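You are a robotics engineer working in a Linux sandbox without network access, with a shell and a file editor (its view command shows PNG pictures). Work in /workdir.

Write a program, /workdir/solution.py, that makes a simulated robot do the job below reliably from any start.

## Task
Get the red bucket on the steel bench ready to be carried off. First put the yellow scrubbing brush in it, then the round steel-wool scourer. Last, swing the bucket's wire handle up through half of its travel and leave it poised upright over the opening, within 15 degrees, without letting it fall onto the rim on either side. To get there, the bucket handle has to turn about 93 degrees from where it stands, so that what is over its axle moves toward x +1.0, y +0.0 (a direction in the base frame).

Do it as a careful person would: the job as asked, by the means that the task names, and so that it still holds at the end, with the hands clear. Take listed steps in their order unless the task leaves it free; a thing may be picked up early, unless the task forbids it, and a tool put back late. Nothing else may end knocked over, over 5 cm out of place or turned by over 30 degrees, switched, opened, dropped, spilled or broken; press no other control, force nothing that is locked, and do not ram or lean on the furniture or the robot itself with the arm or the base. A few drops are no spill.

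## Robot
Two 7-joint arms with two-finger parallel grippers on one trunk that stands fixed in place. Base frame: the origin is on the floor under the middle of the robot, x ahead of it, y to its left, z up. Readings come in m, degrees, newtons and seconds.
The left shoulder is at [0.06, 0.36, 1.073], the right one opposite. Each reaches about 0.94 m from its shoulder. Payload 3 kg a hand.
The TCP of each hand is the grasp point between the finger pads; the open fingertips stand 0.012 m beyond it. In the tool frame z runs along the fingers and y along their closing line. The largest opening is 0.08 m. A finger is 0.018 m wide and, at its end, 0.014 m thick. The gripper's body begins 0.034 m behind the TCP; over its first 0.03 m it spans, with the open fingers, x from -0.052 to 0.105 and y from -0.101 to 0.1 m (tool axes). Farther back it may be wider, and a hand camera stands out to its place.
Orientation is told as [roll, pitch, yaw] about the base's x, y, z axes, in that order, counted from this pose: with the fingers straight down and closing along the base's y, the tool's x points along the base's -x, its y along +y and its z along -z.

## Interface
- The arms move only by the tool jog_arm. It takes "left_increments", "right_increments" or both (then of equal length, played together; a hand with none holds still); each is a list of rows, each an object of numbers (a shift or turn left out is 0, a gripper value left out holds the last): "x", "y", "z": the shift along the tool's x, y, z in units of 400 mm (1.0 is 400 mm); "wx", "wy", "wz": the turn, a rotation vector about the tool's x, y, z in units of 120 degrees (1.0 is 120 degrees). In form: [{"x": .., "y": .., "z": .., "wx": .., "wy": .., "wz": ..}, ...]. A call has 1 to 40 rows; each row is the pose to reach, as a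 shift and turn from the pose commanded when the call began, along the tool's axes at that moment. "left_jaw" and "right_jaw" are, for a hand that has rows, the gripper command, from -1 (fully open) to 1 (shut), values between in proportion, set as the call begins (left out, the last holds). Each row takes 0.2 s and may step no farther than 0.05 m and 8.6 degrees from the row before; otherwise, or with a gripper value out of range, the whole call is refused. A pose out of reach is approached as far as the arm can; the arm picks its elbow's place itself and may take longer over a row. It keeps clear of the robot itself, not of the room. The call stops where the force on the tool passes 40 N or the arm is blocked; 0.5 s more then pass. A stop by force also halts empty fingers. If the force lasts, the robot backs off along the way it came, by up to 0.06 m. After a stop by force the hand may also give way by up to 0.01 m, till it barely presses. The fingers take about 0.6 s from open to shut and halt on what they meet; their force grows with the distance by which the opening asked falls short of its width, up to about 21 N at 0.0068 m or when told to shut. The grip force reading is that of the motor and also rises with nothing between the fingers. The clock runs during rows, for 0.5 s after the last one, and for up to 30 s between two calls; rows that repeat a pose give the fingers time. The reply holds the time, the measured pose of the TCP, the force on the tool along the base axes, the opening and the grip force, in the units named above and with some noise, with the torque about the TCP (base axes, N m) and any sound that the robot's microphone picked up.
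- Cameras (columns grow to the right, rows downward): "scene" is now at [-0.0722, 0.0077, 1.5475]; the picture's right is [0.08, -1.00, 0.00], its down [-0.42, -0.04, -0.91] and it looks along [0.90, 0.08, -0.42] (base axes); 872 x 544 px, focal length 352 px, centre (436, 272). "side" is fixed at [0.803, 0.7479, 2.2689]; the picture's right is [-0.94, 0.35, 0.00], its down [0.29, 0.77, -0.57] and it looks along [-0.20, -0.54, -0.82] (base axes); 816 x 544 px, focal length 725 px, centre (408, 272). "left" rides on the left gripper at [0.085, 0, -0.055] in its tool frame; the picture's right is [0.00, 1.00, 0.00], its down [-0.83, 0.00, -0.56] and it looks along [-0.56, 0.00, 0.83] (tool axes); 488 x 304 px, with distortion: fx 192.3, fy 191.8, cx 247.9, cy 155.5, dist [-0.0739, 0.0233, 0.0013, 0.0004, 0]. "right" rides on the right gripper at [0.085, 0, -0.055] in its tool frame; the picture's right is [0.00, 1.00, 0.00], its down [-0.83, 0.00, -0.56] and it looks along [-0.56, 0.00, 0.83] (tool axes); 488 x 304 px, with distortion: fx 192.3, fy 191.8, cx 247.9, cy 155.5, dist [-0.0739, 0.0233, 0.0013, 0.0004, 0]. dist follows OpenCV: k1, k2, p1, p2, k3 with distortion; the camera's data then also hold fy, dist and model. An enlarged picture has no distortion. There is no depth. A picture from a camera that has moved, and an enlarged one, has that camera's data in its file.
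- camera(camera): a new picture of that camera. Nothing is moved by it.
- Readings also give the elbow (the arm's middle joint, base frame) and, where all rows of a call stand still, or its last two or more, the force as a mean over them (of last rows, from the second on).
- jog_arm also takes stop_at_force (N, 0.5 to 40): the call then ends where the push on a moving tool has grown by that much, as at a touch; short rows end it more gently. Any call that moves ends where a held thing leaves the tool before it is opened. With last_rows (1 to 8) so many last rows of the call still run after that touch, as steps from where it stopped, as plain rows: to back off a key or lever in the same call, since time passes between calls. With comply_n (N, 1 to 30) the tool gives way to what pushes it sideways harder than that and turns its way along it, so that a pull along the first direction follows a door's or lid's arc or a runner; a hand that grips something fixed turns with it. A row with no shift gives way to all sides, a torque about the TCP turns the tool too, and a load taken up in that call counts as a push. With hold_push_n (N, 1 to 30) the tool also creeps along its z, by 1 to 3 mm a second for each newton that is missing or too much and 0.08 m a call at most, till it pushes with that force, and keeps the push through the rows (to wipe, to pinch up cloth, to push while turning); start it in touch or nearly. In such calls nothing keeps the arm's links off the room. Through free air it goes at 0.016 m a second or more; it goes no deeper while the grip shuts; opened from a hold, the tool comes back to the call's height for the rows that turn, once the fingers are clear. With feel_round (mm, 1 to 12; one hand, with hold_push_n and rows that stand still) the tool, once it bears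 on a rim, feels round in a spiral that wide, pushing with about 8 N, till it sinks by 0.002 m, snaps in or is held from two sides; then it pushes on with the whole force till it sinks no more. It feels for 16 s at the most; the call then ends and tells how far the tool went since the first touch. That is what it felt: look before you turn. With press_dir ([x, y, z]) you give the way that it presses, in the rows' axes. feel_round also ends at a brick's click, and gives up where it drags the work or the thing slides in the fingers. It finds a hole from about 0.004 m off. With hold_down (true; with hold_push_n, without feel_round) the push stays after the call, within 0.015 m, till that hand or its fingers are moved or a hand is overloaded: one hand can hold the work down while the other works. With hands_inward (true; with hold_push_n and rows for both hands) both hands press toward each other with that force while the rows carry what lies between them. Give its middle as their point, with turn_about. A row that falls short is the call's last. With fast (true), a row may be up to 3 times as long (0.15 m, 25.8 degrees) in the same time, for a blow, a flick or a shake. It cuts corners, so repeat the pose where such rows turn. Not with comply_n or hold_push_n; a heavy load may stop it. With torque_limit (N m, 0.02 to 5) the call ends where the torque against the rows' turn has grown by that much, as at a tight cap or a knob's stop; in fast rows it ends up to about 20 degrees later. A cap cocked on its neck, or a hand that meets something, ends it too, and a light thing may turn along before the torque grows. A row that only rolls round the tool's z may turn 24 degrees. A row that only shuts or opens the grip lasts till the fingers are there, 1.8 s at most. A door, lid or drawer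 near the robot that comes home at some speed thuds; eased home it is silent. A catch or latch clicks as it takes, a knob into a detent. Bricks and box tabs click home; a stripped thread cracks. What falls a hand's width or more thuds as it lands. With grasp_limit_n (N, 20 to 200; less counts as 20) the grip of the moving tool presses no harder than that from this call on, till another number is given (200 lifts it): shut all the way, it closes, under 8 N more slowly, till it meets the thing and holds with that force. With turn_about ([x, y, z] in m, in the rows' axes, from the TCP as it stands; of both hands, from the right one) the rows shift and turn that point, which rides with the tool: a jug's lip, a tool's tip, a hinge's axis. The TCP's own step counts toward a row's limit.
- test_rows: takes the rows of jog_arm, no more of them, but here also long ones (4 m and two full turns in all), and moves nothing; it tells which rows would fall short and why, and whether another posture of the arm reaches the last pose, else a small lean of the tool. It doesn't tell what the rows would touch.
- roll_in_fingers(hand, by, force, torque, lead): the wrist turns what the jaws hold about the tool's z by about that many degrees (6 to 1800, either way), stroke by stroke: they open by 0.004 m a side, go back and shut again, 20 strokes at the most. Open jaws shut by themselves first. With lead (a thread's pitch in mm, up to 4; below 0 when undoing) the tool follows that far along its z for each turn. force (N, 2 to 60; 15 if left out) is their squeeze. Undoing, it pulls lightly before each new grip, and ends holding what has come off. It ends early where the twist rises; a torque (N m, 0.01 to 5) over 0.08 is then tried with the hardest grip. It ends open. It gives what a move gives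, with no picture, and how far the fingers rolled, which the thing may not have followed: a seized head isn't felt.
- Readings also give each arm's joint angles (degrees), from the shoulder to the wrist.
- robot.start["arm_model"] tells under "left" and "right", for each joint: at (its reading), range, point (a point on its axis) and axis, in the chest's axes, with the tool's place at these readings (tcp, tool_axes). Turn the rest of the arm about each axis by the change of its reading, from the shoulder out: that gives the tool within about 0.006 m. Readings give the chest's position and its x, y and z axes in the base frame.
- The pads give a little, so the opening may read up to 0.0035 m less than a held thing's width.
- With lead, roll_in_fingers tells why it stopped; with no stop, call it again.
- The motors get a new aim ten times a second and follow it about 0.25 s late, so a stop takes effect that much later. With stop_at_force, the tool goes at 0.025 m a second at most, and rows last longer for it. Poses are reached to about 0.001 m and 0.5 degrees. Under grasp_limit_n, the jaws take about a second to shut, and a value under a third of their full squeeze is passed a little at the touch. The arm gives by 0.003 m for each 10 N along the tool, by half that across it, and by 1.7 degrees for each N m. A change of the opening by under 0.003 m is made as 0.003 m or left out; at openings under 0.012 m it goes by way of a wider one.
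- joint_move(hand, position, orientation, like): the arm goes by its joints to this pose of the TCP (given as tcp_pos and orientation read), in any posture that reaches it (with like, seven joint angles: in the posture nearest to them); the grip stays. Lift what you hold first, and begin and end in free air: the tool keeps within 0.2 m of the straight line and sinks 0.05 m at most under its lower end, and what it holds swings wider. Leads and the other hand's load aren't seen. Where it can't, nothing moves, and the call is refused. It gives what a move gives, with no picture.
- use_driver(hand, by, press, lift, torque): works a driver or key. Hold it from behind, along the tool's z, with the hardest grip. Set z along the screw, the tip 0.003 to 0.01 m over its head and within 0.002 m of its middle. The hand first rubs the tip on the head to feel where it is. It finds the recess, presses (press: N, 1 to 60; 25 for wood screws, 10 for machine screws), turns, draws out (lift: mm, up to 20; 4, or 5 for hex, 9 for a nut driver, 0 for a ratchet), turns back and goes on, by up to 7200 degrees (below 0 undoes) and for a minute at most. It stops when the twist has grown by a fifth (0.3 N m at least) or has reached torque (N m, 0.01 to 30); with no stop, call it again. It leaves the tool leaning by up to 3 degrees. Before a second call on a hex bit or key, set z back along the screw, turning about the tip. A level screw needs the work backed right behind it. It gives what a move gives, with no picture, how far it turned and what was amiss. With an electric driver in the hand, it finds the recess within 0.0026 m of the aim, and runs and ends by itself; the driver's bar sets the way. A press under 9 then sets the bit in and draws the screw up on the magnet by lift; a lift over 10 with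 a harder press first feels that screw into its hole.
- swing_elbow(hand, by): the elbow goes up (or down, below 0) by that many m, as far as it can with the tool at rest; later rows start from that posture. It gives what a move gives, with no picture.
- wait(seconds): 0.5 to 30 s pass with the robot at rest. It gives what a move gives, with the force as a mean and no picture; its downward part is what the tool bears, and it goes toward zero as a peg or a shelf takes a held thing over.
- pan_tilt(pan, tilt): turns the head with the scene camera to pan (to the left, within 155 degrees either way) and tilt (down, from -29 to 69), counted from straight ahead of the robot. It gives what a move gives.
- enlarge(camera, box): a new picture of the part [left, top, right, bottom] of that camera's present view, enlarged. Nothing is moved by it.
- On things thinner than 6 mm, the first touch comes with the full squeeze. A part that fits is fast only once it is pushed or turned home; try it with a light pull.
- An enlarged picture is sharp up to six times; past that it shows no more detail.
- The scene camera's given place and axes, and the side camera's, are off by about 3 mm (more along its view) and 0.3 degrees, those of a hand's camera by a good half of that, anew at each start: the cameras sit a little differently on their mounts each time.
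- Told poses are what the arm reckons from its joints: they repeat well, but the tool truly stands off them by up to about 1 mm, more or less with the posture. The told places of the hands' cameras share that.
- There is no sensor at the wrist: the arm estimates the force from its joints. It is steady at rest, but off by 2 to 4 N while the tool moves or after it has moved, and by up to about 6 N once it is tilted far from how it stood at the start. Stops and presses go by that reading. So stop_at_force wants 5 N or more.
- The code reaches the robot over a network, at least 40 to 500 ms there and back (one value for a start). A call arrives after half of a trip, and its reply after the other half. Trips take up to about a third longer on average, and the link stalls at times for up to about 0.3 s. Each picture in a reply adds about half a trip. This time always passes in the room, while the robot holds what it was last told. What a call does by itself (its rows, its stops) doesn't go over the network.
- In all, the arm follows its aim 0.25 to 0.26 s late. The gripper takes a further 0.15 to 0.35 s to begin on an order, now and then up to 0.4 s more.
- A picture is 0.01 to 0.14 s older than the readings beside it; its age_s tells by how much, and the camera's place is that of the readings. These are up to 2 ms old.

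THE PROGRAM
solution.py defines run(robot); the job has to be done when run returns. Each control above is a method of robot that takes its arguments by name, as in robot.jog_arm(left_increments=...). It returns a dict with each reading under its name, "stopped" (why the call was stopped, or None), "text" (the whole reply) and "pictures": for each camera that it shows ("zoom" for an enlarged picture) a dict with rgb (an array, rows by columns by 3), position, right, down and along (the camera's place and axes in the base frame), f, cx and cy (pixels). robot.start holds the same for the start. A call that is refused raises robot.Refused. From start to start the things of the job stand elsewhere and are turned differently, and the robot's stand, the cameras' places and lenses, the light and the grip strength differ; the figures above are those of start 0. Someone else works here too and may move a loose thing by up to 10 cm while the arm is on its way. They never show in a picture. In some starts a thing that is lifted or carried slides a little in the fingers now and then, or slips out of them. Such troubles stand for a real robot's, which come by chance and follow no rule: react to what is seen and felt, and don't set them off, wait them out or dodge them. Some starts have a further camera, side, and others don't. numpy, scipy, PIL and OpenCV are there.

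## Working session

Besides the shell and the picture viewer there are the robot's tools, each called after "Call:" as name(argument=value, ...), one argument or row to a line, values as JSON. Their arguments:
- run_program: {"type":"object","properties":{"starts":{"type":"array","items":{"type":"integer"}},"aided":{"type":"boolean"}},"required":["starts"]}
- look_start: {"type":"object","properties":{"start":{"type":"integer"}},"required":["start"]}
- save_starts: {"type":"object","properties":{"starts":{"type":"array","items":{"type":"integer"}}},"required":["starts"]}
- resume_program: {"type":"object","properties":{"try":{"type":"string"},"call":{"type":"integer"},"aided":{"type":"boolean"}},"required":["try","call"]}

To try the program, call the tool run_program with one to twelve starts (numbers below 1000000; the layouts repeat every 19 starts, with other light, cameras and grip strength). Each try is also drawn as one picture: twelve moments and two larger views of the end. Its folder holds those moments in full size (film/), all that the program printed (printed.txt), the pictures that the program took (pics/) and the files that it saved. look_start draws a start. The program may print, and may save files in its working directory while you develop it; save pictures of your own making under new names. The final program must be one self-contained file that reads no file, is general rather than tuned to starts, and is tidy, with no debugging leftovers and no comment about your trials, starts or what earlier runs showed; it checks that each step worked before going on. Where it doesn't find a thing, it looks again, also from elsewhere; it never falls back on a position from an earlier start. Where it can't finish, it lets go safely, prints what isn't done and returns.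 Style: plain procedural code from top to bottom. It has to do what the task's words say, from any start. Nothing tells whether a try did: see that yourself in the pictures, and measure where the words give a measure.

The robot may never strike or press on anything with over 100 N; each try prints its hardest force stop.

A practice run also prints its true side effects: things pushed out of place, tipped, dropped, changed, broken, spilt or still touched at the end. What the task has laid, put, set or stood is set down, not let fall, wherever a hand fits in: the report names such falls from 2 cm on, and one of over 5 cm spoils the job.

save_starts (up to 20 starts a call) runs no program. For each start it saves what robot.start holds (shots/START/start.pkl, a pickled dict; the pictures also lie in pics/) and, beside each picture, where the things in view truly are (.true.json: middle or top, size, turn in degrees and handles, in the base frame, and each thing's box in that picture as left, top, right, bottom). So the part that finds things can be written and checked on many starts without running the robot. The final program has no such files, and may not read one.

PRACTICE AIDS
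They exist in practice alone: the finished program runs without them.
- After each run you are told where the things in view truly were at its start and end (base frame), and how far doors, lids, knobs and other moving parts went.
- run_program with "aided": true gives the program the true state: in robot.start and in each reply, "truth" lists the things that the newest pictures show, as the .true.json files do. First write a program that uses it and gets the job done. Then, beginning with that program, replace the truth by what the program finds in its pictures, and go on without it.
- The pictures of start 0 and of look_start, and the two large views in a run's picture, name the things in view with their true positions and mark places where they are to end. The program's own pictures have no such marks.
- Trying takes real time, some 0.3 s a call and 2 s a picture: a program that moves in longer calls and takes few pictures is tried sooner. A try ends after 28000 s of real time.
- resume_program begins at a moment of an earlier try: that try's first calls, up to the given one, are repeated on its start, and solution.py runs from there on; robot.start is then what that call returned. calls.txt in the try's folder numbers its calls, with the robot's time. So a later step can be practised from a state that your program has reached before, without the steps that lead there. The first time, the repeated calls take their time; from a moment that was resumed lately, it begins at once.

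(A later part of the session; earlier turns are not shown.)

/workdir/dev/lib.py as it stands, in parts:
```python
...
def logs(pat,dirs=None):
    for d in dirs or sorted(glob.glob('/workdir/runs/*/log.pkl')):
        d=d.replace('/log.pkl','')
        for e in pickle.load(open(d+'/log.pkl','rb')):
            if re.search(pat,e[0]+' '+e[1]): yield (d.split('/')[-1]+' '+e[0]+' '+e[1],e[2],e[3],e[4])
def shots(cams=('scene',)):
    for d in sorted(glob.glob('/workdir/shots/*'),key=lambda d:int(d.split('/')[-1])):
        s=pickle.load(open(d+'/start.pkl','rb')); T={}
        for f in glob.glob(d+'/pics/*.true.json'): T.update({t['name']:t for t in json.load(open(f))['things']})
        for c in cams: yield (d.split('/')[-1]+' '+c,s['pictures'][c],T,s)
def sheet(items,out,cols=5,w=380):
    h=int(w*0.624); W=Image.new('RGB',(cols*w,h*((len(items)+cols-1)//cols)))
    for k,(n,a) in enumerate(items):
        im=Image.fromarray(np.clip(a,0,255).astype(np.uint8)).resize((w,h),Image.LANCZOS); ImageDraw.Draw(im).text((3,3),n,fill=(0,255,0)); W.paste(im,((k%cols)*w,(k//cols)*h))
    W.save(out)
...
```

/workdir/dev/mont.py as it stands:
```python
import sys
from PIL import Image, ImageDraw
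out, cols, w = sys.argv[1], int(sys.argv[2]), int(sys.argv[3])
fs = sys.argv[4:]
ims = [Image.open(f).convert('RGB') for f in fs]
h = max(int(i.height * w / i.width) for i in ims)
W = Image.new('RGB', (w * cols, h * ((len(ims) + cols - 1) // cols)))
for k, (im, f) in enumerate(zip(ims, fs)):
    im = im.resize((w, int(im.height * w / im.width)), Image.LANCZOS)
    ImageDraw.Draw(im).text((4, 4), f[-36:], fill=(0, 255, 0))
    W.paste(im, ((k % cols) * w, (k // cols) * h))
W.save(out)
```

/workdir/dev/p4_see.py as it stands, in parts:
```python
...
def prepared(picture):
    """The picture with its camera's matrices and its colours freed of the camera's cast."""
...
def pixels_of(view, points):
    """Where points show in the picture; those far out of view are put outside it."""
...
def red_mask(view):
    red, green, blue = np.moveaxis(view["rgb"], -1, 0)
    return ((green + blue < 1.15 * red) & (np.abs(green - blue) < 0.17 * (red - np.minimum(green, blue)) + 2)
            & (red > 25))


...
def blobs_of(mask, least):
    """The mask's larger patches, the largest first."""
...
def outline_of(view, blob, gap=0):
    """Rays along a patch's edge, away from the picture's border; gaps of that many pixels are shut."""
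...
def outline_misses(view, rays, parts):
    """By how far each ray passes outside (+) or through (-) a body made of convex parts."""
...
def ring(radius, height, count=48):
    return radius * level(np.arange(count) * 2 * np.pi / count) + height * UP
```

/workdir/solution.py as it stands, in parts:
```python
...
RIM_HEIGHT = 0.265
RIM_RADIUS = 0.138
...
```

View /workdir/start0/pics/000_scene.png

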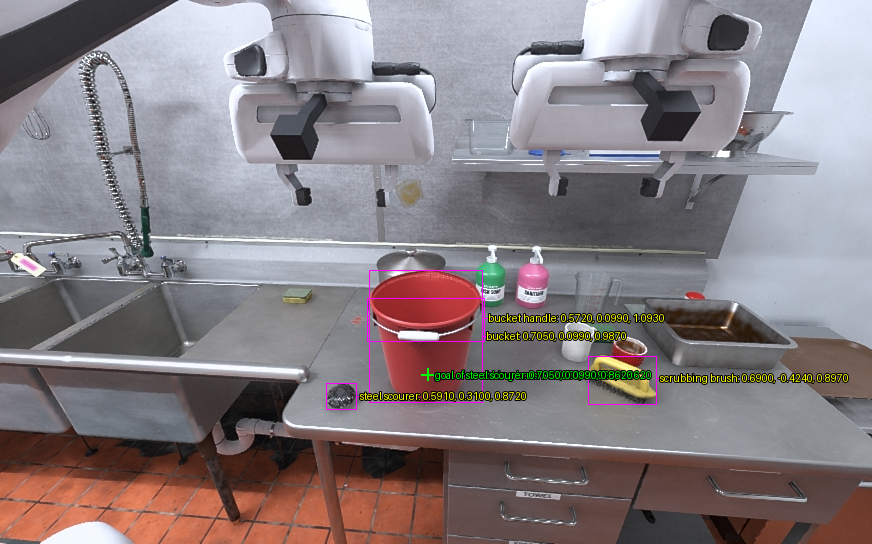

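```bash
cd /workdir; cat > /tmp/t0.py <<'E'
exec(open('/workdir/dev/lib.py').read())
for n,p,T,s in shots():
    print(n, T['bucket']['centre'],T['bucket']['yaw'], T['scrubbing brush']['centre'],T['scrubbing brush']['yaw'],T['steel scourer']['centre'], np.round(p['position'],3), p['f'], p['rgb'].shape, s['head pan, tilt'], list(s['pictures']))
print([k for k in s])
for n,p,T,r in logs('',['/workdir/runs/006_start1']): print(n)
E
python /tmp/t0.py
```

```text
0 scene [0.705, 0.099, 0.987] -90.0 [0.69, -0.424, 0.897] -126.0 [0.591, 0.31, 0.872] [-0.072  0.008  1.548] 352.0 (544, 872, 3) [4.8, 25.1] ['scene', 'right', 'left', 'side']
1 scene [0.855, -0.051, 0.987] -90.0 [0.854, -0.456, 0.897] 71.0 [0.748, 0.215, 0.872] [-0.072  0.011  1.556] 353.1 (544, 872, 3) [6.9, 19.8] ['scene', 'right', 'left', 'side']
2 scene [0.755, 0.099, 0.987] -90.0 [0.716, -0.194, 0.897] -158.0 [0.657, 0.252, 0.872] [-0.074  0.012  1.543] 444.7 (544, 872, 3) [7.6, 28.0] ['scene', 'right', 'left', 'side']
3 scene [0.655, 0.049, 0.987] -90.0 [0.742, -0.193, 0.897] 87.0 [0.743, 0.251, 0.872] [-0.077 -0.014  1.533] 401.0 (544, 872, 3) [-9.1, 34.4] ['scene', 'right', 'left', 'side']
4 scene [0.755, -0.001, 0.987] -90.0 [0.62, -0.317, 0.897] 12.0 [0.817, 0.261, 0.872] [-0.077  0.011  1.53 ] 445.0 (544, 872, 3) [6.9, 36.5] ['scene', 'right', 'left', 'side']
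5 scene [0.705, 0.149, 0.987] -90.0 [0.608, -0.301, 0.897] -169.0 [0.604, 0.427, 0.872] [-0.078 -0.006  1.528] 426.3 (544, 872, 3) [-4.0, 37.4] ['scene', 'right', 'left', 'side']
6 scene [0.805, 0.099, 0.987] -90.0 [0.747, -0.383, 0.897] -6.0 [0.942, 0.395, 0.872] [-0.076 -0.017  1.539] 443.9 (544, 872, 3) [-10.9, 30.7] ['scene', 'right', 'left', 'side']
7 scene [0.655, 0.049, 0.987] -90.0 [0.55, -0.288, 0.897] -146.0 [0.521, 0.133, 0.872] [-0.076 -0.006  1.533] 448.5 (544, 872, 3) [-4.0, 34.2] ['scene', 'right', 'left', 'side']
8 scene [0.755, 0.1, 0.987] -90.0 [0.688, -0.366, 0.897] 64.0 [0.645, 0.193, 0.872] [-0.074 -0.001  1.538] 416.4 (544, 872, 3) [-0.6, 30.8] ['scene', 'right', 'left', 'side']
9 scene [0.655, 0.049, 0.987] -90.0 [0.769, -0.238, 0.897] 56.0 [0.748, 0.348, 0.872] [-0.074 -0.013  1.543] 349.8 (544, 872, 3) [-8.2, 28.2] ['scene', 'right', 'left', 'side']
10 scene [0.805, 0.149, 0.987] -90.0 [0.761, -0.402, 0.897] 151.0 [0.93, 0.448, 0.872] [-0.076 -0.     1.531] 410.1 (544, 872, 3) [-0.1, 35.6] ['scene', 'right', 'left', 'side']
11 scene [0.805, 0.099, 0.987] -90.0 [0.711, -0.241, 0.897] 54.0 [0.667, 0.278, 0.872] [-0.075  0.016  1.541] 367.8 (544, 872, 3) [10.2, 29.2] ['scene', 'right', 'left', 'side']
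12 scene [0.805, -0.001, 0.987] -90.0 [0.732, -0.542, 0.897] -106.0 [0.735, 0.277, 0.872] [-0.074  0.005  1.539] 406.3 (544, 872, 3) [3.2, 30.6] ['scene', 'right', 'left', 'side']
13 scene [0.755, 0.099, 0.987] -90.0 [0.662, -0.15, 0.897] 42.0 [0.668, 0.282, 0.872] [-0.077  0.023  1.537] 446.5 (544, 872, 3) [14.6, 31.9] ['scene', 'right', 'left', 'side']
14 scene [0.655, 0.049, 0.987] -90.0 [0.588, -0.267, 0.897] 136.0 [0.695, 0.296, 0.872] [-0.078  0.003  1.527] 364.1 (544, 872, 3) [2.1, 38.0] ['scene', 'right', 'left', 'side']
15 scene [0.705, -0.001, 0.987] -90.0 [0.613, -0.57, 0.897] 150.0 [0.723, 0.186, 0.872] [-0.076 -0.016  1.536] 424.5 (544, 872, 3) [-10.2, 32.5] ['scene', 'right', 'left', 'side']
16 scene [0.755, 0.049, 0.987] -90.0 [0.689, -0.383, 0.897] 163.0 [0.699, 0.255, 0.872] [-0.073 -0.015  1.548] 414.1 (544, 872, 3) [-9.5, 24.9] ['scene', 'right', 'left', 'side']
17 scene [0.655, -0.001, 0.987] -90.0 [0.582, -0.463, 0.897] 45.0 [0.751, 0.31, 0.872] [-0.078 -0.027  1.54 ] 344.8 (544, 872, 3) [-17.4, 29.5] ['scene', 'right', 'left', 'side']
18 scene [0.705, 0.049, 0.987] -90.0 [0.616, -0.418, 0.897] -33.0 [0.577, 0.344, 0.872] [-0.076  0.005  1.531] 355.1 (544, 872, 3) [3.5, 35.8] ['scene', 'right', 'left', 'side']
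['stopped', 'text', 'time_s', 'left_tcp_pos', 'left_orientation', 'left_ft_force', 'left_ft_torque', 'left_width', 'left_finger_force', 'left_joint angles', 'left_elbow', 'right_tcp_pos', 'right_orientation', 'right_ft_force', 'right_ft_torque', 'right_width', 'right_finger_force', 'right_joint angles', 'right_elbow', 'chest position', 'chest axes', 'head pan, tilt', 'pictures', 'arm_model']
006_start1 start scene
006_start1 parked left
006_start1 parked right
006_start1 parked scene
006_start1 scrubbing brush gate right
006_start1 scrubbing brush 7 right
006_start1 scrubbing brush 9 right
006_start1 scrubbing brush lifted right
006_start1 scrubbing brush over right
006_start1 scrubbing brush over scene
006_start1 scrubbing brush in right
006_start1 scrubbing brush out right
006_start1 steel scourer gate left
006_start1 steel scourer 7 left
006_start1 steel scourer 9 left
006_start1 steel scourer lifted left
006_start1 steel scourer over left
006_start1 steel scourer over scene
006_start1 steel scourer in left
006_start1 steel scourer out left
006_start1 before swing scene
006_start1 swing gate right
006_start1 swing 2 right
006_start1 swing 3 right
006_start1 swing 15 right
006_start1 swing 17 right
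006_start1 end scene
```

```bash
cd /workdir; cat > /tmp/t1.py <<'E'
exec(open('/workdir/dev/lib.py').read())
it=[(n,p['rgb']) for n,p,T,r in logs('',['/workdir/runs/006_start1'])]
sheet(it,'/workdir/viz/a.png',cols=5,w=380)
E
python /tmp/t1.py
```

```text
(no output)
```

View /workdir/viz/a.png

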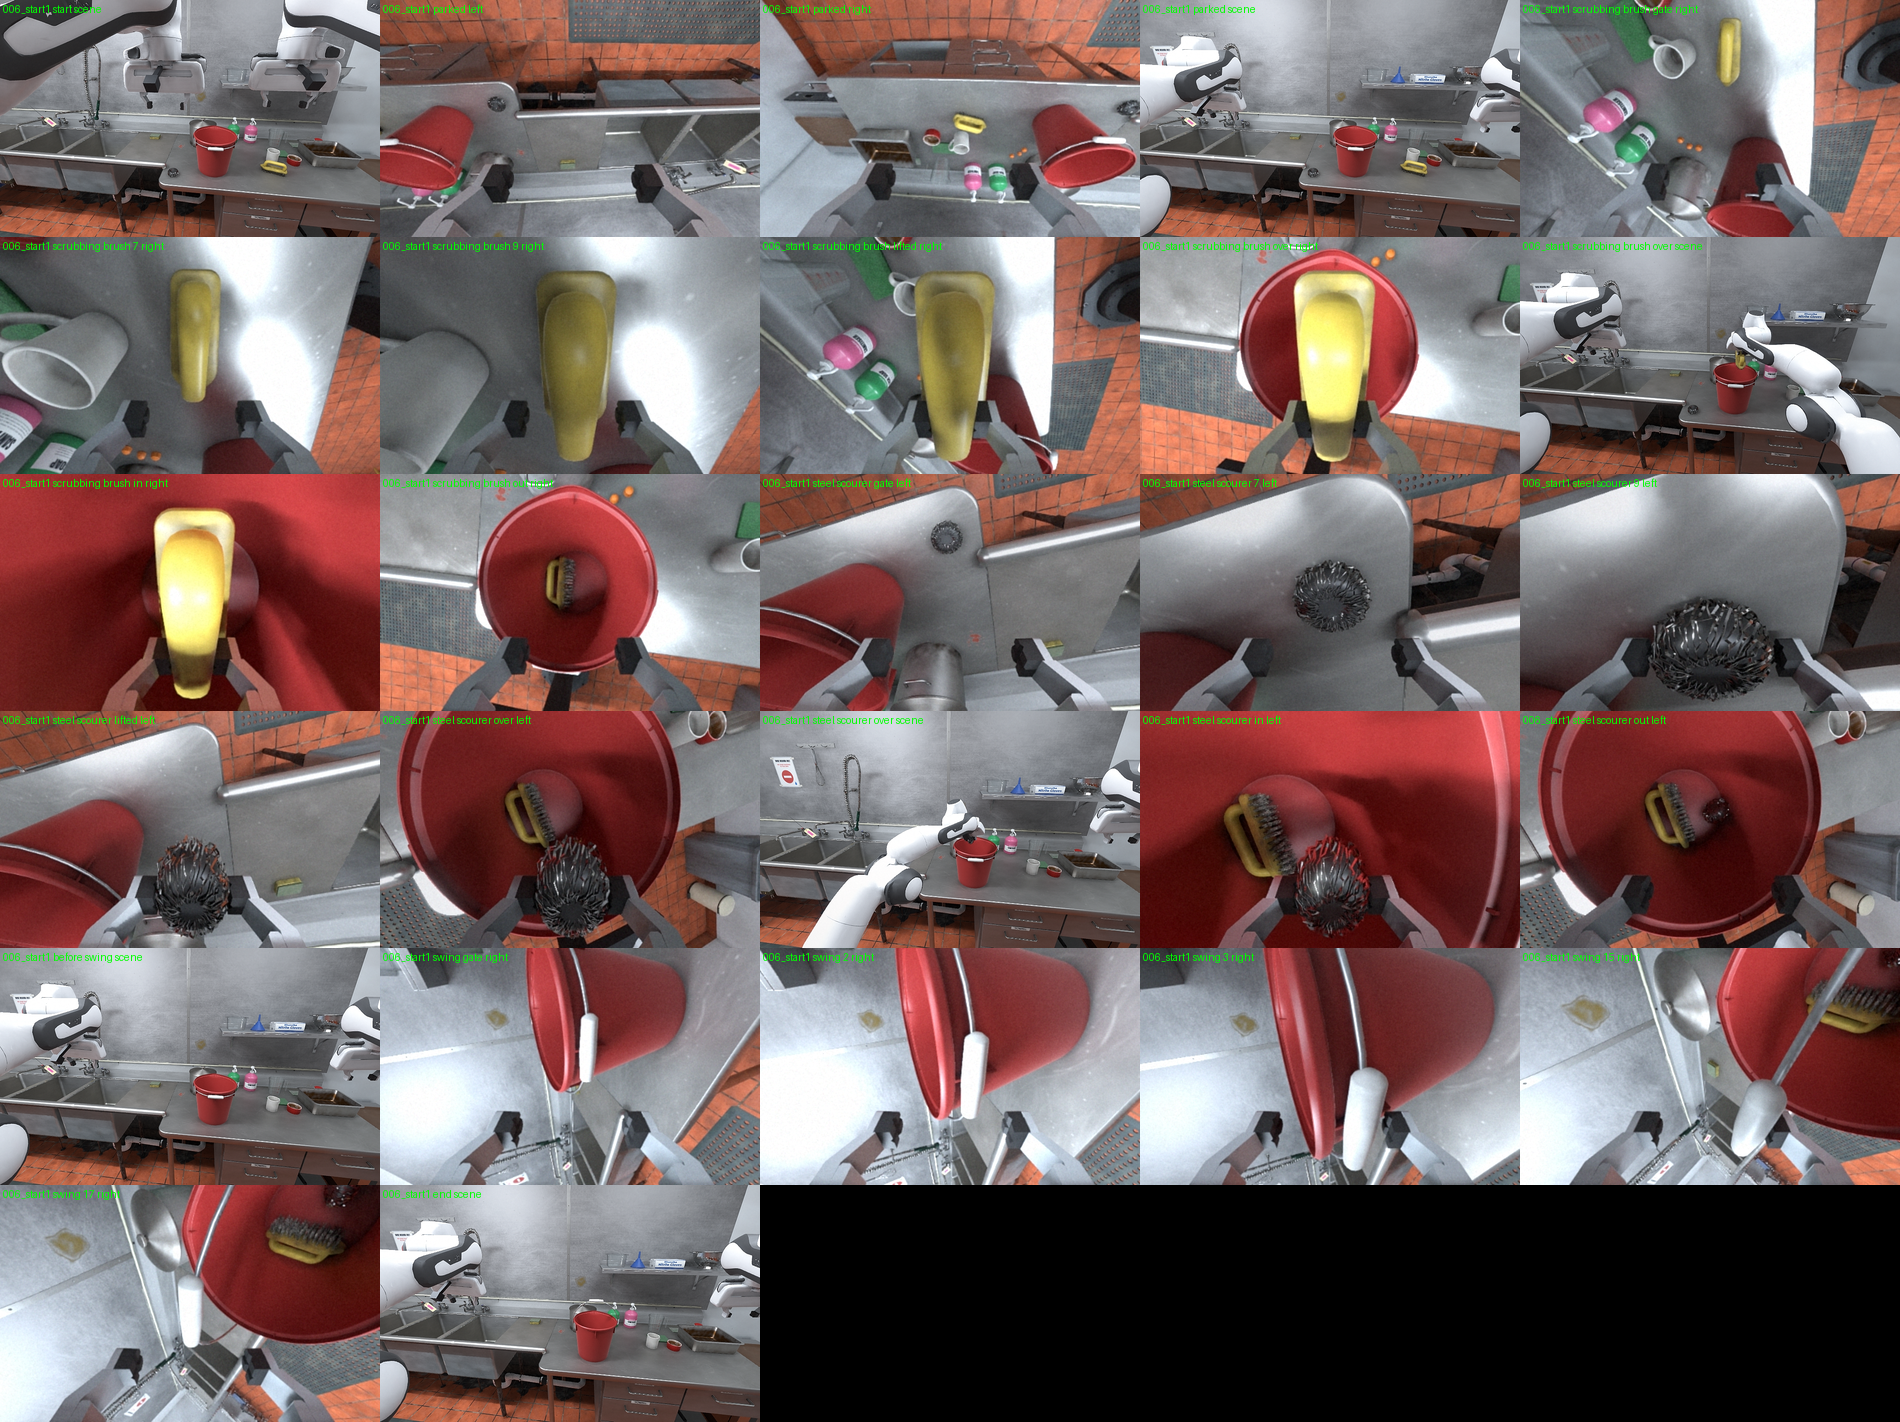

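```bash
cd /workdir; cat > dev/p5_find.py <<'E'
# ---------------------------------------------------------------- finding the things

def bucket_parts(foot):
    lip = np.vstack([ring(RIM_RADIUS, RIM_HEIGHT - 0.01), ring(RIM_RADIUS - 0.001, RIM_HEIGHT - 0.001)])
    wall = np.vstack([ring(0.103, 0.002), ring(0.129, RIM_HEIGHT - 0.01)])
    return [foot + lip, foot + wall]


def fit_outlines(sights, parts_of, first, hold, scales):
    """Values for which a body's outline runs along the seen ones, and the share of each that it meets.

    hold tells how strongly each value is kept at its first guess.
    """
    def misses(values):
        parts = parts_of(values)
        return [outline_misses(view, rays, parts) for view, rays in sights]

    values = first
    for scale in scales:
        def residuals(values):
            miss = np.concatenate(misses(values)) / scale
            return np.r_[np.sign(miss) * np.sqrt(np.log1p(miss ** 2)), hold * (values - first)]
        values = least_squares(residuals, values, diff_step=None, x_scale=0.01, max_nfev=12, ftol=1e-3).x
    return values, [np.mean(np.abs(miss) < 2 * scales[-1]) for miss in misses(values)]
E
cat > /tmp/t2.py <<'E'
exec(open('/workdir/dev/lib.py').read())
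it=[]
for n,p,T,r in list(logs('parked|before swing|out|swing gate|over (left|right)')):
    v=prepared(p); b=blobs_of(red_mask(v),300)
    foot=np.array(T['bucket']['centre'][:2]+[.855])
    rays=outline_of(v,b[0],9)
    m=outline_misses(v,rays,bucket_parts(foot))
    t=time.time()
    x,sh=fit_outlines([(v,rays)],bucket_parts,foot+[.02,-.02,.01],np.zeros(3),(0.02,0.005,0.002))
    x2,sh2=fit_outlines([(v,rays)],bucket_parts,foot+[.02,-.02,.0],np.array([0,0,1e4]),(0.02,0.005,0.002))
    print(n.ljust(45),len(rays),np.round(np.percentile(m,[10,30,50,70,90])*1000,1),np.round((x-foot)*1000,1),np.round(sh,2),np.round((x2-foot)*1000,1),np.round(sh2,2),round(time.time()-t,2))
E
python /tmp/t2.py
```

```text
005_start0 parked left                        172 [-5.8 -3.5 -0.9  0.5  1.8] [ 1.9 -2.8 -1.7] [0.77] [ 0.2 -0.5 -0. ] [0.74] 0.04
005_start0 parked right                       164 [-11.9  -3.9  -1.7   1.4   7. ] [7.8 5.  1.3] [0.79] [8.8 6.1 0. ] [0.78] 0.04
005_start0 parked scene                       173 [-4.2 -3.  -2.  -0.7  1.8] [ 9.3  0.8 -4.4] [0.91] [ 4.1  0.3 -0. ] [0.92] 0.03
005_start0 scrubbing brush over right         189 [-101.6  -43.6   -3.3   -2.4    2.2] [-61.6 118.  225.3] [0.59] [-0.2  3.7  0. ] [0.47] 0.05
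005_start0 scrubbing brush out right          182 [-50.6 -10.3  -2.4  -1.2   2.4] [-1.   0.4 -2.8] [0.54] [-1.7  0.8 -0.1] [0.58] 0.04
005_start0 steel scourer over left            181 [-75.7 -11.4   0.5   0.9   2. ] [-1.9  0.4  1.3] [0.64] [ 2.4 -0.7  0.1] [0.64] 0.03
005_start0 steel scourer out left             183 [-76.5  -1.1   0.5   1.1   1.9] [ 65.8 -31.4  -9.7] [0.09] [ 63.9 -31.5  -0. ] [0.09] 0.04
005_start0 before swing scene                 172 [-4.2 -3.1 -1.9 -0.8  1.7] [ 9.2  0.7 -4.5] [0.9] [ 3.9  0.3 -0. ] [0.92] 0.03
005_start0 swing gate left                    189 [-71.6  -3.9  -0.6   0.5   2.6] [ 0.1  2.7 -0.2] [0.72] [-0.   2.7 -0. ] [0.72] 0.04
005_start0 swing out left                     184 [-101.7  -56.    -4.3    3.2    4.4] [129.   37.7 224.4] [0.71] [  4.8 -47.5  -0. ] [0.1] 0.06
006_start1 parked left                        189 [-9.1 -4.9 -2.2  2.4  5.2] [ 1.1 -6.6  2.8] [0.78] [  4.1 -10.    0. ] [0.77] 0.03
006_start1 parked right                       179 [-13.1  -4.7  -2.2  -0.3   1.2] [ 7.   8.1 -3.5] [0.81] [ 3.4  3.7 -0.1] [0.75] 0.04
006_start1 parked scene                       194 [-11.2  -6.7  -0.8   4.4   8.2] [10.4  9.1 -5.8] [0.92] [ 2.9  9.3 -0. ] [0.9] 0.03
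006_start1 scrubbing brush over right         195 [-63.8 -19.2  -1.3   0.6   2.3] [1.3 0.8 0.3] [0.47] [1.4 0.8 0. ] [0.47] 0.03
006_start1 scrubbing brush out right          185 [-8.2 -1.   0.2  1.8  4.1] [1.5 1.2 0.9] [0.7] [1.8 1.2 0. ] [0.68] 0.04
006_start1 steel scourer over left            188 [-86.2 -28.1   2.1   3.8   5.4] [140.8  -8.1 123.9] [0.27] [12.   0.2  0.1] [0.43] 0.06
006_start1 steel scourer out left             187 [-17.2   1.9   3.6   4.5   5.6] [1.1 1.9 5.8] [0.72] [-6.  -1.6  0.1] [0.5] 0.05
006_start1 before swing scene                 194 [-11.5  -6.8  -0.8   4.4   8.1] [11.1  9.3 -6. ] [0.91] [ 3.2  9.4 -0. ] [0.92] 0.03
006_start1 swing gate right                   169 [-74.3 -19.5  -2.   -1.1  -0.4] [ 4.6  1.9 -6. ] [0.65] [ 1.7  0.7 -0. ] [0.65] 0.03
006_start10 parked left                       178 [-32.9  -5.6  -4.   -1.2   2. ] [ 5.  -1.4 -6.3] [0.7] [ 0.5  4.2 -0.1] [0.61] 0.04
006_start10 parked right                      166 [-7.3 -4.2 -2.6  1.5  5.8] [ 8.1  5.  -0.1] [0.79] [ 8.   4.9 -0. ] [0.79] 0.04
006_start10 parked scene                      186 [-4.4 -2.2  0.4  2.2  4.5] [ 0.1 -3.8 -0.9] [0.91] [-1.1 -4.  -0. ] [0.92] 0.03
006_start10 scrubbing brush over right        178 [-83.8 -50.7 -31.   -9.3   5.1] [  98.4 -441.7  162.9] [0.4] [ 89.3 -53.4   0. ] [0.15] 0.05
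006_start10 scrubbing brush out right         193 [-12.5  -1.9   1.5   2.5   3.5] [-0.4  3.3  0.7] [0.79] [-0.3  3.3  0. ] [0.79] 0.04
006_start10 steel scourer over left           196 [-87.6 -35.3  -4.8  -3.3   2.3] [ 30.7 206.8 129.1] [1.] [ 5.3 15.9 -0. ] [0.42] 0.08
006_start10 steel scourer out left            193 [-63.2 -14.7  -3.9  -3.    1.8] [ 2.5  2.5 -3.2] [0.62] [ 4.1  8.7 -0.1] [0.59] 0.04
006_start10 before swing scene                186 [-5.1 -2.8  0.3  2.5  4.5] [ 1.2 -4.2 -1.2] [0.91] [-0.3 -4.5 -0. ] [0.91] 0.03
006_start10 swing gate left                   185 [-67.1  -5.3  -2.6  -1.4  -0.3] [ 5.8  0.7 -2. ] [0.72] [ 4.7  1.  -0.1] [0.71] 0.04
006_start3 parked left                        181 [-4.9 -1.9 -0.1  3.1  6.6] [ 1.   3.4 -4.8] [0.81] [-1.9  6.9 -0.1] [0.76] 0.03
006_start3 parked right                       177 [-8.5 -3.5 -2.4 -0.   3.8] [ 6.5  5.9 -2.4] [0.8] [ 4.7  4.1 -0. ] [0.8] 0.03
006_start3 parked scene                       176 [-5.  -2.3  1.4  3.2  6.2] [0.4 3.5 4.4] [0.91] [5.4 4.1 0.1] [0.87] 0.03
006_start3 scrubbing brush over right         197 [-67.7 -23.9  -3.5  -0.3   1.8] [-0.9  1.8 -1.9] [0.45] [-1.1  1.6 -0.1] [0.46] 0.04
006_start3 scrubbing brush out right          195 [-12.5  -2.9  -0.4   0.8   3.6] [-1.2  1.3 -0.5] [0.68] [-1.1  1.2 -0. ] [0.69] 0.04
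006_start3 steel scourer over left            178 [-85.6  -2.3  -1.8  -0.3   3.3] [0.8 9.3 1.9] [0.77] [2.5 4.  0.1] [0.77] 0.03
006_start3 steel scourer out left             195 [-88.6  -2.6  -2.   -0.9   2.9] [ 37.2 -77.4 -14.3] [0.07] [ 37.2 -75.8  -0. ] [0.09] 0.04
006_start3 before swing scene                 176 [-5.4 -2.3  1.4  3.2  6.1] [0.6 3.6 4.3] [0.91] [5.7 4.3 0.1] [0.87] 0.03
006_start3 swing gate left                    185 [-70.4  -6.   -1.    0.9   2.4] [2.2 2.7 1.6] [0.71] [3.2 2.5 0.1] [0.72] 0.03
006_start6 parked left                        182 [-12.   -4.2  -2.9  -0.1   3.7] [ 3.1  1.4 -4. ] [0.79] [-0.6  5.6 -0.1] [0.75] 0.03
006_start6 parked right                       185 [-8.1 -6.7 -4.9  1.2  6.5] [8.6 9.8 1.3] [0.82] [ 9.7 11.2  0. ] [0.82] 0.03
006_start6 parked scene                       173 [-6.5 -3.7 -0.8  3.3  5.6] [ 1.3  3.3 -7.6] [0.92] [-7.8  2.2 -0.1] [0.87] 0.03
006_start6 scrubbing brush over right         188 [-72.4 -15.8  -2.2   1.1   2.6] [ 1.6 -3.2 -2.8] [0.5] [-0.5 -2.2 -0. ] [0.49] 0.03
006_start6 scrubbing brush out right          197 [-10.2  -2.8   0.1   1.8   3.6] [ 0.9 -3.3 -0.5] [0.76] [ 0.8 -3.3 -0. ] [0.76] 0.03
006_start6 steel scourer over left            197 [-72.2 -25.3  -2.4  -0.9   1.5] [-1.3 -1.9 -1.2] [0.64] [-1.5 -2.2 -0.1] [0.64] 0.06
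006_start6 steel scourer out left             187 [-28.2  -2.6  -1.7  -0.4   1.3] [-1.5 -1.6 -1.2] [0.77] [-0.9 -2.3 -0.1] [0.77] 0.03
006_start6 before swing scene                 173 [-6.4 -3.6 -0.2  3.   5.4] [ 1.9  2.7 -7.8] [0.92] [-7.5  1.5 -0.1] [0.85] 0.03
006_start6 swing gate left                    194 [-73.2  -3.9  -1.8   0.5   2.4] [3.1 0.4 1.5] [0.73] [4.  0.3 0.1] [0.73] 0.04
006_start7 parked left                        180 [-7.7 -3.8 -2.3  0.9  4.4] [ 0.4 -4.8  2.4] [0.77] [ 2.1 -7.   0. ] [0.79] 0.03
006_start7 parked right                       177 [-6.2 -1.7 -0.2  1.2  3.3] [ 3.1  1.  -1.4] [0.79] [ 2.1 -0.1 -0. ] [0.78] 0.04
006_start7 parked scene                       191 [-4.5 -3.  -1.6  0.   1.4] [ 7.3 -0.4 -7.9] [0.92] [-0.7 -1.  -0.1] [0.85] 0.03
006_start7 scrubbing brush over right         200 [-72.4 -48.5 -11.   -1.8   0.5] [-2.4 -1.2 -2.1] [0.44] [-2.8 -1.2 -0.1] [0.45] 0.04
006_start7 scrubbing brush out right          185 [-12.4  -2.3  -1.3   0.5   3.1] [-3.4 -1.3 -1.2] [0.76] [-3.1 -1.2 -0.1] [0.77] 0.04
006_start7 steel scourer over left            181 [-39.2 -13.    0.9   1.8   3.2] [116.   -0.2 151.1] [0.36] [-3.4  0.2  0.1] [0.6] 0.06
006_start7 steel scourer out left             189 [-17.8   1.    1.8   2.7   4.9] [-3.2  0.7  1.7] [0.78] [-5.2  0.7  0.1] [0.78] 0.03
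006_start7 before swing scene                 192 [-4.4 -2.9 -1.6 -0.1  1.4] [ 7.4 -0.2 -7.7] [0.9] [-0.4 -0.9 -0.1] [0.86] 0.03
006_start7 swing gate left                    186 [-67.5  -3.3  -1.4   1.    3.7] [-2.8  0.3 -2. ] [0.73] [-3.8  0.7 -0.1] [0.72] 0.04
006_start8 parked left                        186 [-6.6 -3.5 -0.9  0.8  2.6] [ 3.9 -4.6 -1.1] [0.81] [ 2.8 -3.1 -0. ] [0.84] 0.04
006_start8 parked right                       176 [-5.  -2.3 -0.3  4.3  7. ] [ 0.2  0.5 -6.7] [0.78] [-5.9 -5.3 -0. ] [0.74] 0.04
006_start8 parked scene                       194 [-4.5 -2.4 -1.2  0.1  2.6] [ 7.6  3.3 -3.9] [0.95] [ 2.6  2.6 -0. ] [0.95] 0.03
006_start8 scrubbing brush over right         196 [-89.5 -22.3  -1.2   0.7   4. ] [ 2.4  1.  -0.1] [0.56] [ 2.4  1.  -0. ] [0.56] 0.03
006_start8 scrubbing brush out right          196 [-13.1  -2.3  -0.7   0.3   3.5] [ 2.9 -0.2 -1.3] [0.74] [ 2.8  0.2 -0.1] [0.76] 0.04
006_start8 steel scourer over left            186 [-81.9 -37.    1.6   2.2   2.6] [-117.4  136.    71.6] [0.38] [-2.3  0.   0.1] [0.51] 0.07
006_start8 steel scourer out left             188 [-54.7  -0.6   1.5   2.1   2.7] [-1.8  1.6  2.7] [0.68] [-1.4 -2.2  0.1] [0.65] 0.03
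006_start8 before swing scene                 194 [-4.6 -2.3 -1.2  0.1  2.8] [ 8.   3.2 -4.1] [0.94] [ 2.8  2.6 -0.1] [0.96] 0.03
006_start8 swing gate left                    190 [-68.9  -3.2  -1.8   0.6   3.1] [ 1.3 -0.5  2.7] [0.74] [ 3.  -0.7  0.1] [0.72] 0.03
```

```bash
cd /workdir; cat > /tmp/t3.py <<'E'
exec(open('/workdir/dev/lib.py').read())
S=[]
for n,p,T,r in list(logs('parked|out|swing gate|swing 2|swing 3|gate')):
    v=prepared(p); b=blobs_of(red_mask(v),2000)
    if not b: continue
    foot=np.array(T['bucket']['centre'][:2]+[.855])
    rays=outline_of(v,b[0],9)
    if len(rays)<50: continue
    m=outline_misses(v,rays,bucket_parts(foot))
    rays=rays[np.abs(m)<0.012]
    if len(rays)<50: continue
    S.append((n,v,rays,foot))
def parts(d,foot):
    return [foot+np.vstack([ring(d[0],d[1]),ring(d[2],d[3])]), foot+np.vstack([ring(d[4],0.002),ring(d[5],0.25)])]
# per-camera-per-run rotation errors are fitted alongside
keys=sorted({(n.split()[0],n.split()[-1]) for n,*_ in S})
def res(x,show=False):
    d=x[:6]; bias=x[6]; out=[]
    for n,v,rays,foot in S:
        k=keys.index((n.split()[0],n.split()[-1])); e=x[7+6*k:13+6*k]
        R=v['axes'].T@Rot.from_rotvec(e[:3]).as_matrix()@v['axes']
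        vv=dict(v,position=v['position']+e[3:]@v['axes'])
        m=outline_misses(vv,rays@R.T,parts(d,foot))
        m=m-bias*np.linalg.norm(foot+[0,0,.2]-v['position'])/v['lens'][0,0]
        out.append(m/0.001*0.2)
    for k,(a,c) in enumerate(keys):
        e=x[7+6*k:13+6*k]; s=1 if c=='scene' else 0.55
        out.append(np.r_[e[:3]/np.radians(0.3*s),e[3:]/(0.003*s)]*0.2)
    return np.concatenate(out)
x0=np.r_[.138,.255,.137,.264,.103,.1285,0,np.zeros(6*len(keys))]
from scipy.sparse import lil_matrix
N=len(res(x0)); J=lil_matrix((N,len(x0)),dtype=int); i=0
for n,v,rays,foot in S:
    k=keys.index((n.split()[0],n.split()[-1])); J[i:i+len(rays),:7]=1; J[i:i+len(rays),7+6*k:13+6*k]=1; i+=len(rays)
for j in range(6*len(keys)): J[i+j,7+j]=1
r=least_squares(res,x0,loss='cauchy',f_scale=0.3,x_scale=np.r_[[.001]*6,.3,[.002]*(6*len(keys))],jac_sparsity=J,max_nfev=25)
print(r.x[:7]); 
for k,key in enumerate(keys): print(key,np.round(np.degrees(r.x[7+6*k:10+6*k]),2),np.round(1000*r.x[10+6*k:13+6*k],1))
print(np.percentile(res(r.x)*5,[5,25,50,75,95]))
E
time python /tmp/t3.py
```

```text
[ 0.1403  0.2543  0.1376  0.265   0.1016  0.1288 -0.4589]
('005_start0', 'left') [-0.06 -0.04  0.02] [1.2 1.2 3.5]
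('005_start0', 'right') [ 0.07 -0.01 -0.13] [ 0.8 -2.2 -1.5]
('005_start0', 'scene') [-0.01 -0.    0.  ] [-0.1  0.1 -0.7]
('006_start1', 'left') [0.06 0.06 0.01] [0.8 0.4 5.8]
('006_start1', 'right') [ 0.06 -0.04  0.04] [ 0.3 -0.3  1. ]
('006_start1', 'scene') [ 0.    0.26 -0.06] [ 4.5 -0.1 -0.6]
('006_start10', 'left') [-0.02 -0.09  0.06] [ 0.9  3.6 -2.6]
('006_start10', 'right') [ 0.06  0.01 -0.22] [2.6 0.6 1.1]
('006_start10', 'scene') [ 0.06 -0.11  0.01] [-1.9 -1.1  0.9]
('006_start3', 'left') [-0.05 -0.13 -0.06] [-1.5  2.3  2.3]
('006_start3', 'right') [ 0.07  0.   -0.06] [ 0.6 -0.8 -0.2]
('006_start3', 'scene') [-0.06  0.12 -0.03] [1.8 1.2 1.8]
('006_start6', 'left') [-0.04 -0.14 -0.  ] [-1.1  1.2 -0.5]
('006_start6', 'right') [ 0.09 -0.11 -0.14] [-2.1 -1.3 -0. ]
('006_start6', 'scene') [0.2  0.06 0.05] [ 0.8 -3.4  0.7]
('006_start7', 'left') [-0.    0.11  0.06] [ 2.6 -0.7  3.5]
('006_start7', 'right') [0.04 0.02 0.06] [ 0.3 -0.5 -1.9]
('006_start7', 'scene') [ 0.09 -0.03  0.01] [-0.4 -1.7 -1.1]
('006_start8', 'left') [ 0.1  -0.03 -0.06] [-0.5 -0.2  1.7]
('006_start8', 'right') [-0.12  0.12  0.03] [-0.6  2.6 -2.1]
('006_start8', 'scene') [ 0.    0.07 -0.  ] [ 1.2 -0.3 -0.6]
[-4.7984 -1.1722 -0.0241  1.1098  4.2545]
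real	0m10.769s
user	0m13.036s
sys	0m0.201s
```

```bash
cd /workdir; cat > /tmp/t4.py <<'E'
exec(open('/workdir/dev/lib.py').read())
it=[]
for n,p,T,r in list(logs('brush (7|gate|back) |scourer (in|out|over) left|swing 17')):
    v=prepared(p); t=T['scrubbing brush']; c=np.array(t['centre'])
    px=pixels_of(v,c); d=np.linalg.norm(c-v['position']); h=int(0.11/d*192)
    im=cv2.copyMakeBorder(p['rgb'],300,300,300,300,cv2.BORDER_CONSTANT)
    x,y=int(px[0])+300,int(px[1])+300
    if not(300<x<788 and 300<y<604): continue
    it.append((n[4:]+' t%d'%t['tilt'],im[y-h:y+h,max(x-int(h*1.6),0):x+int(h*1.6)]))
print(len(it))
sheet(it[:36],'/workdir/viz/a.png',cols=6,w=320)
E
python /tmp/t4.py; python dev/mont.py viz/b.png 4 450 runs/002_start0/pics/00[1-8]_zoom.png
```

```text
45
```

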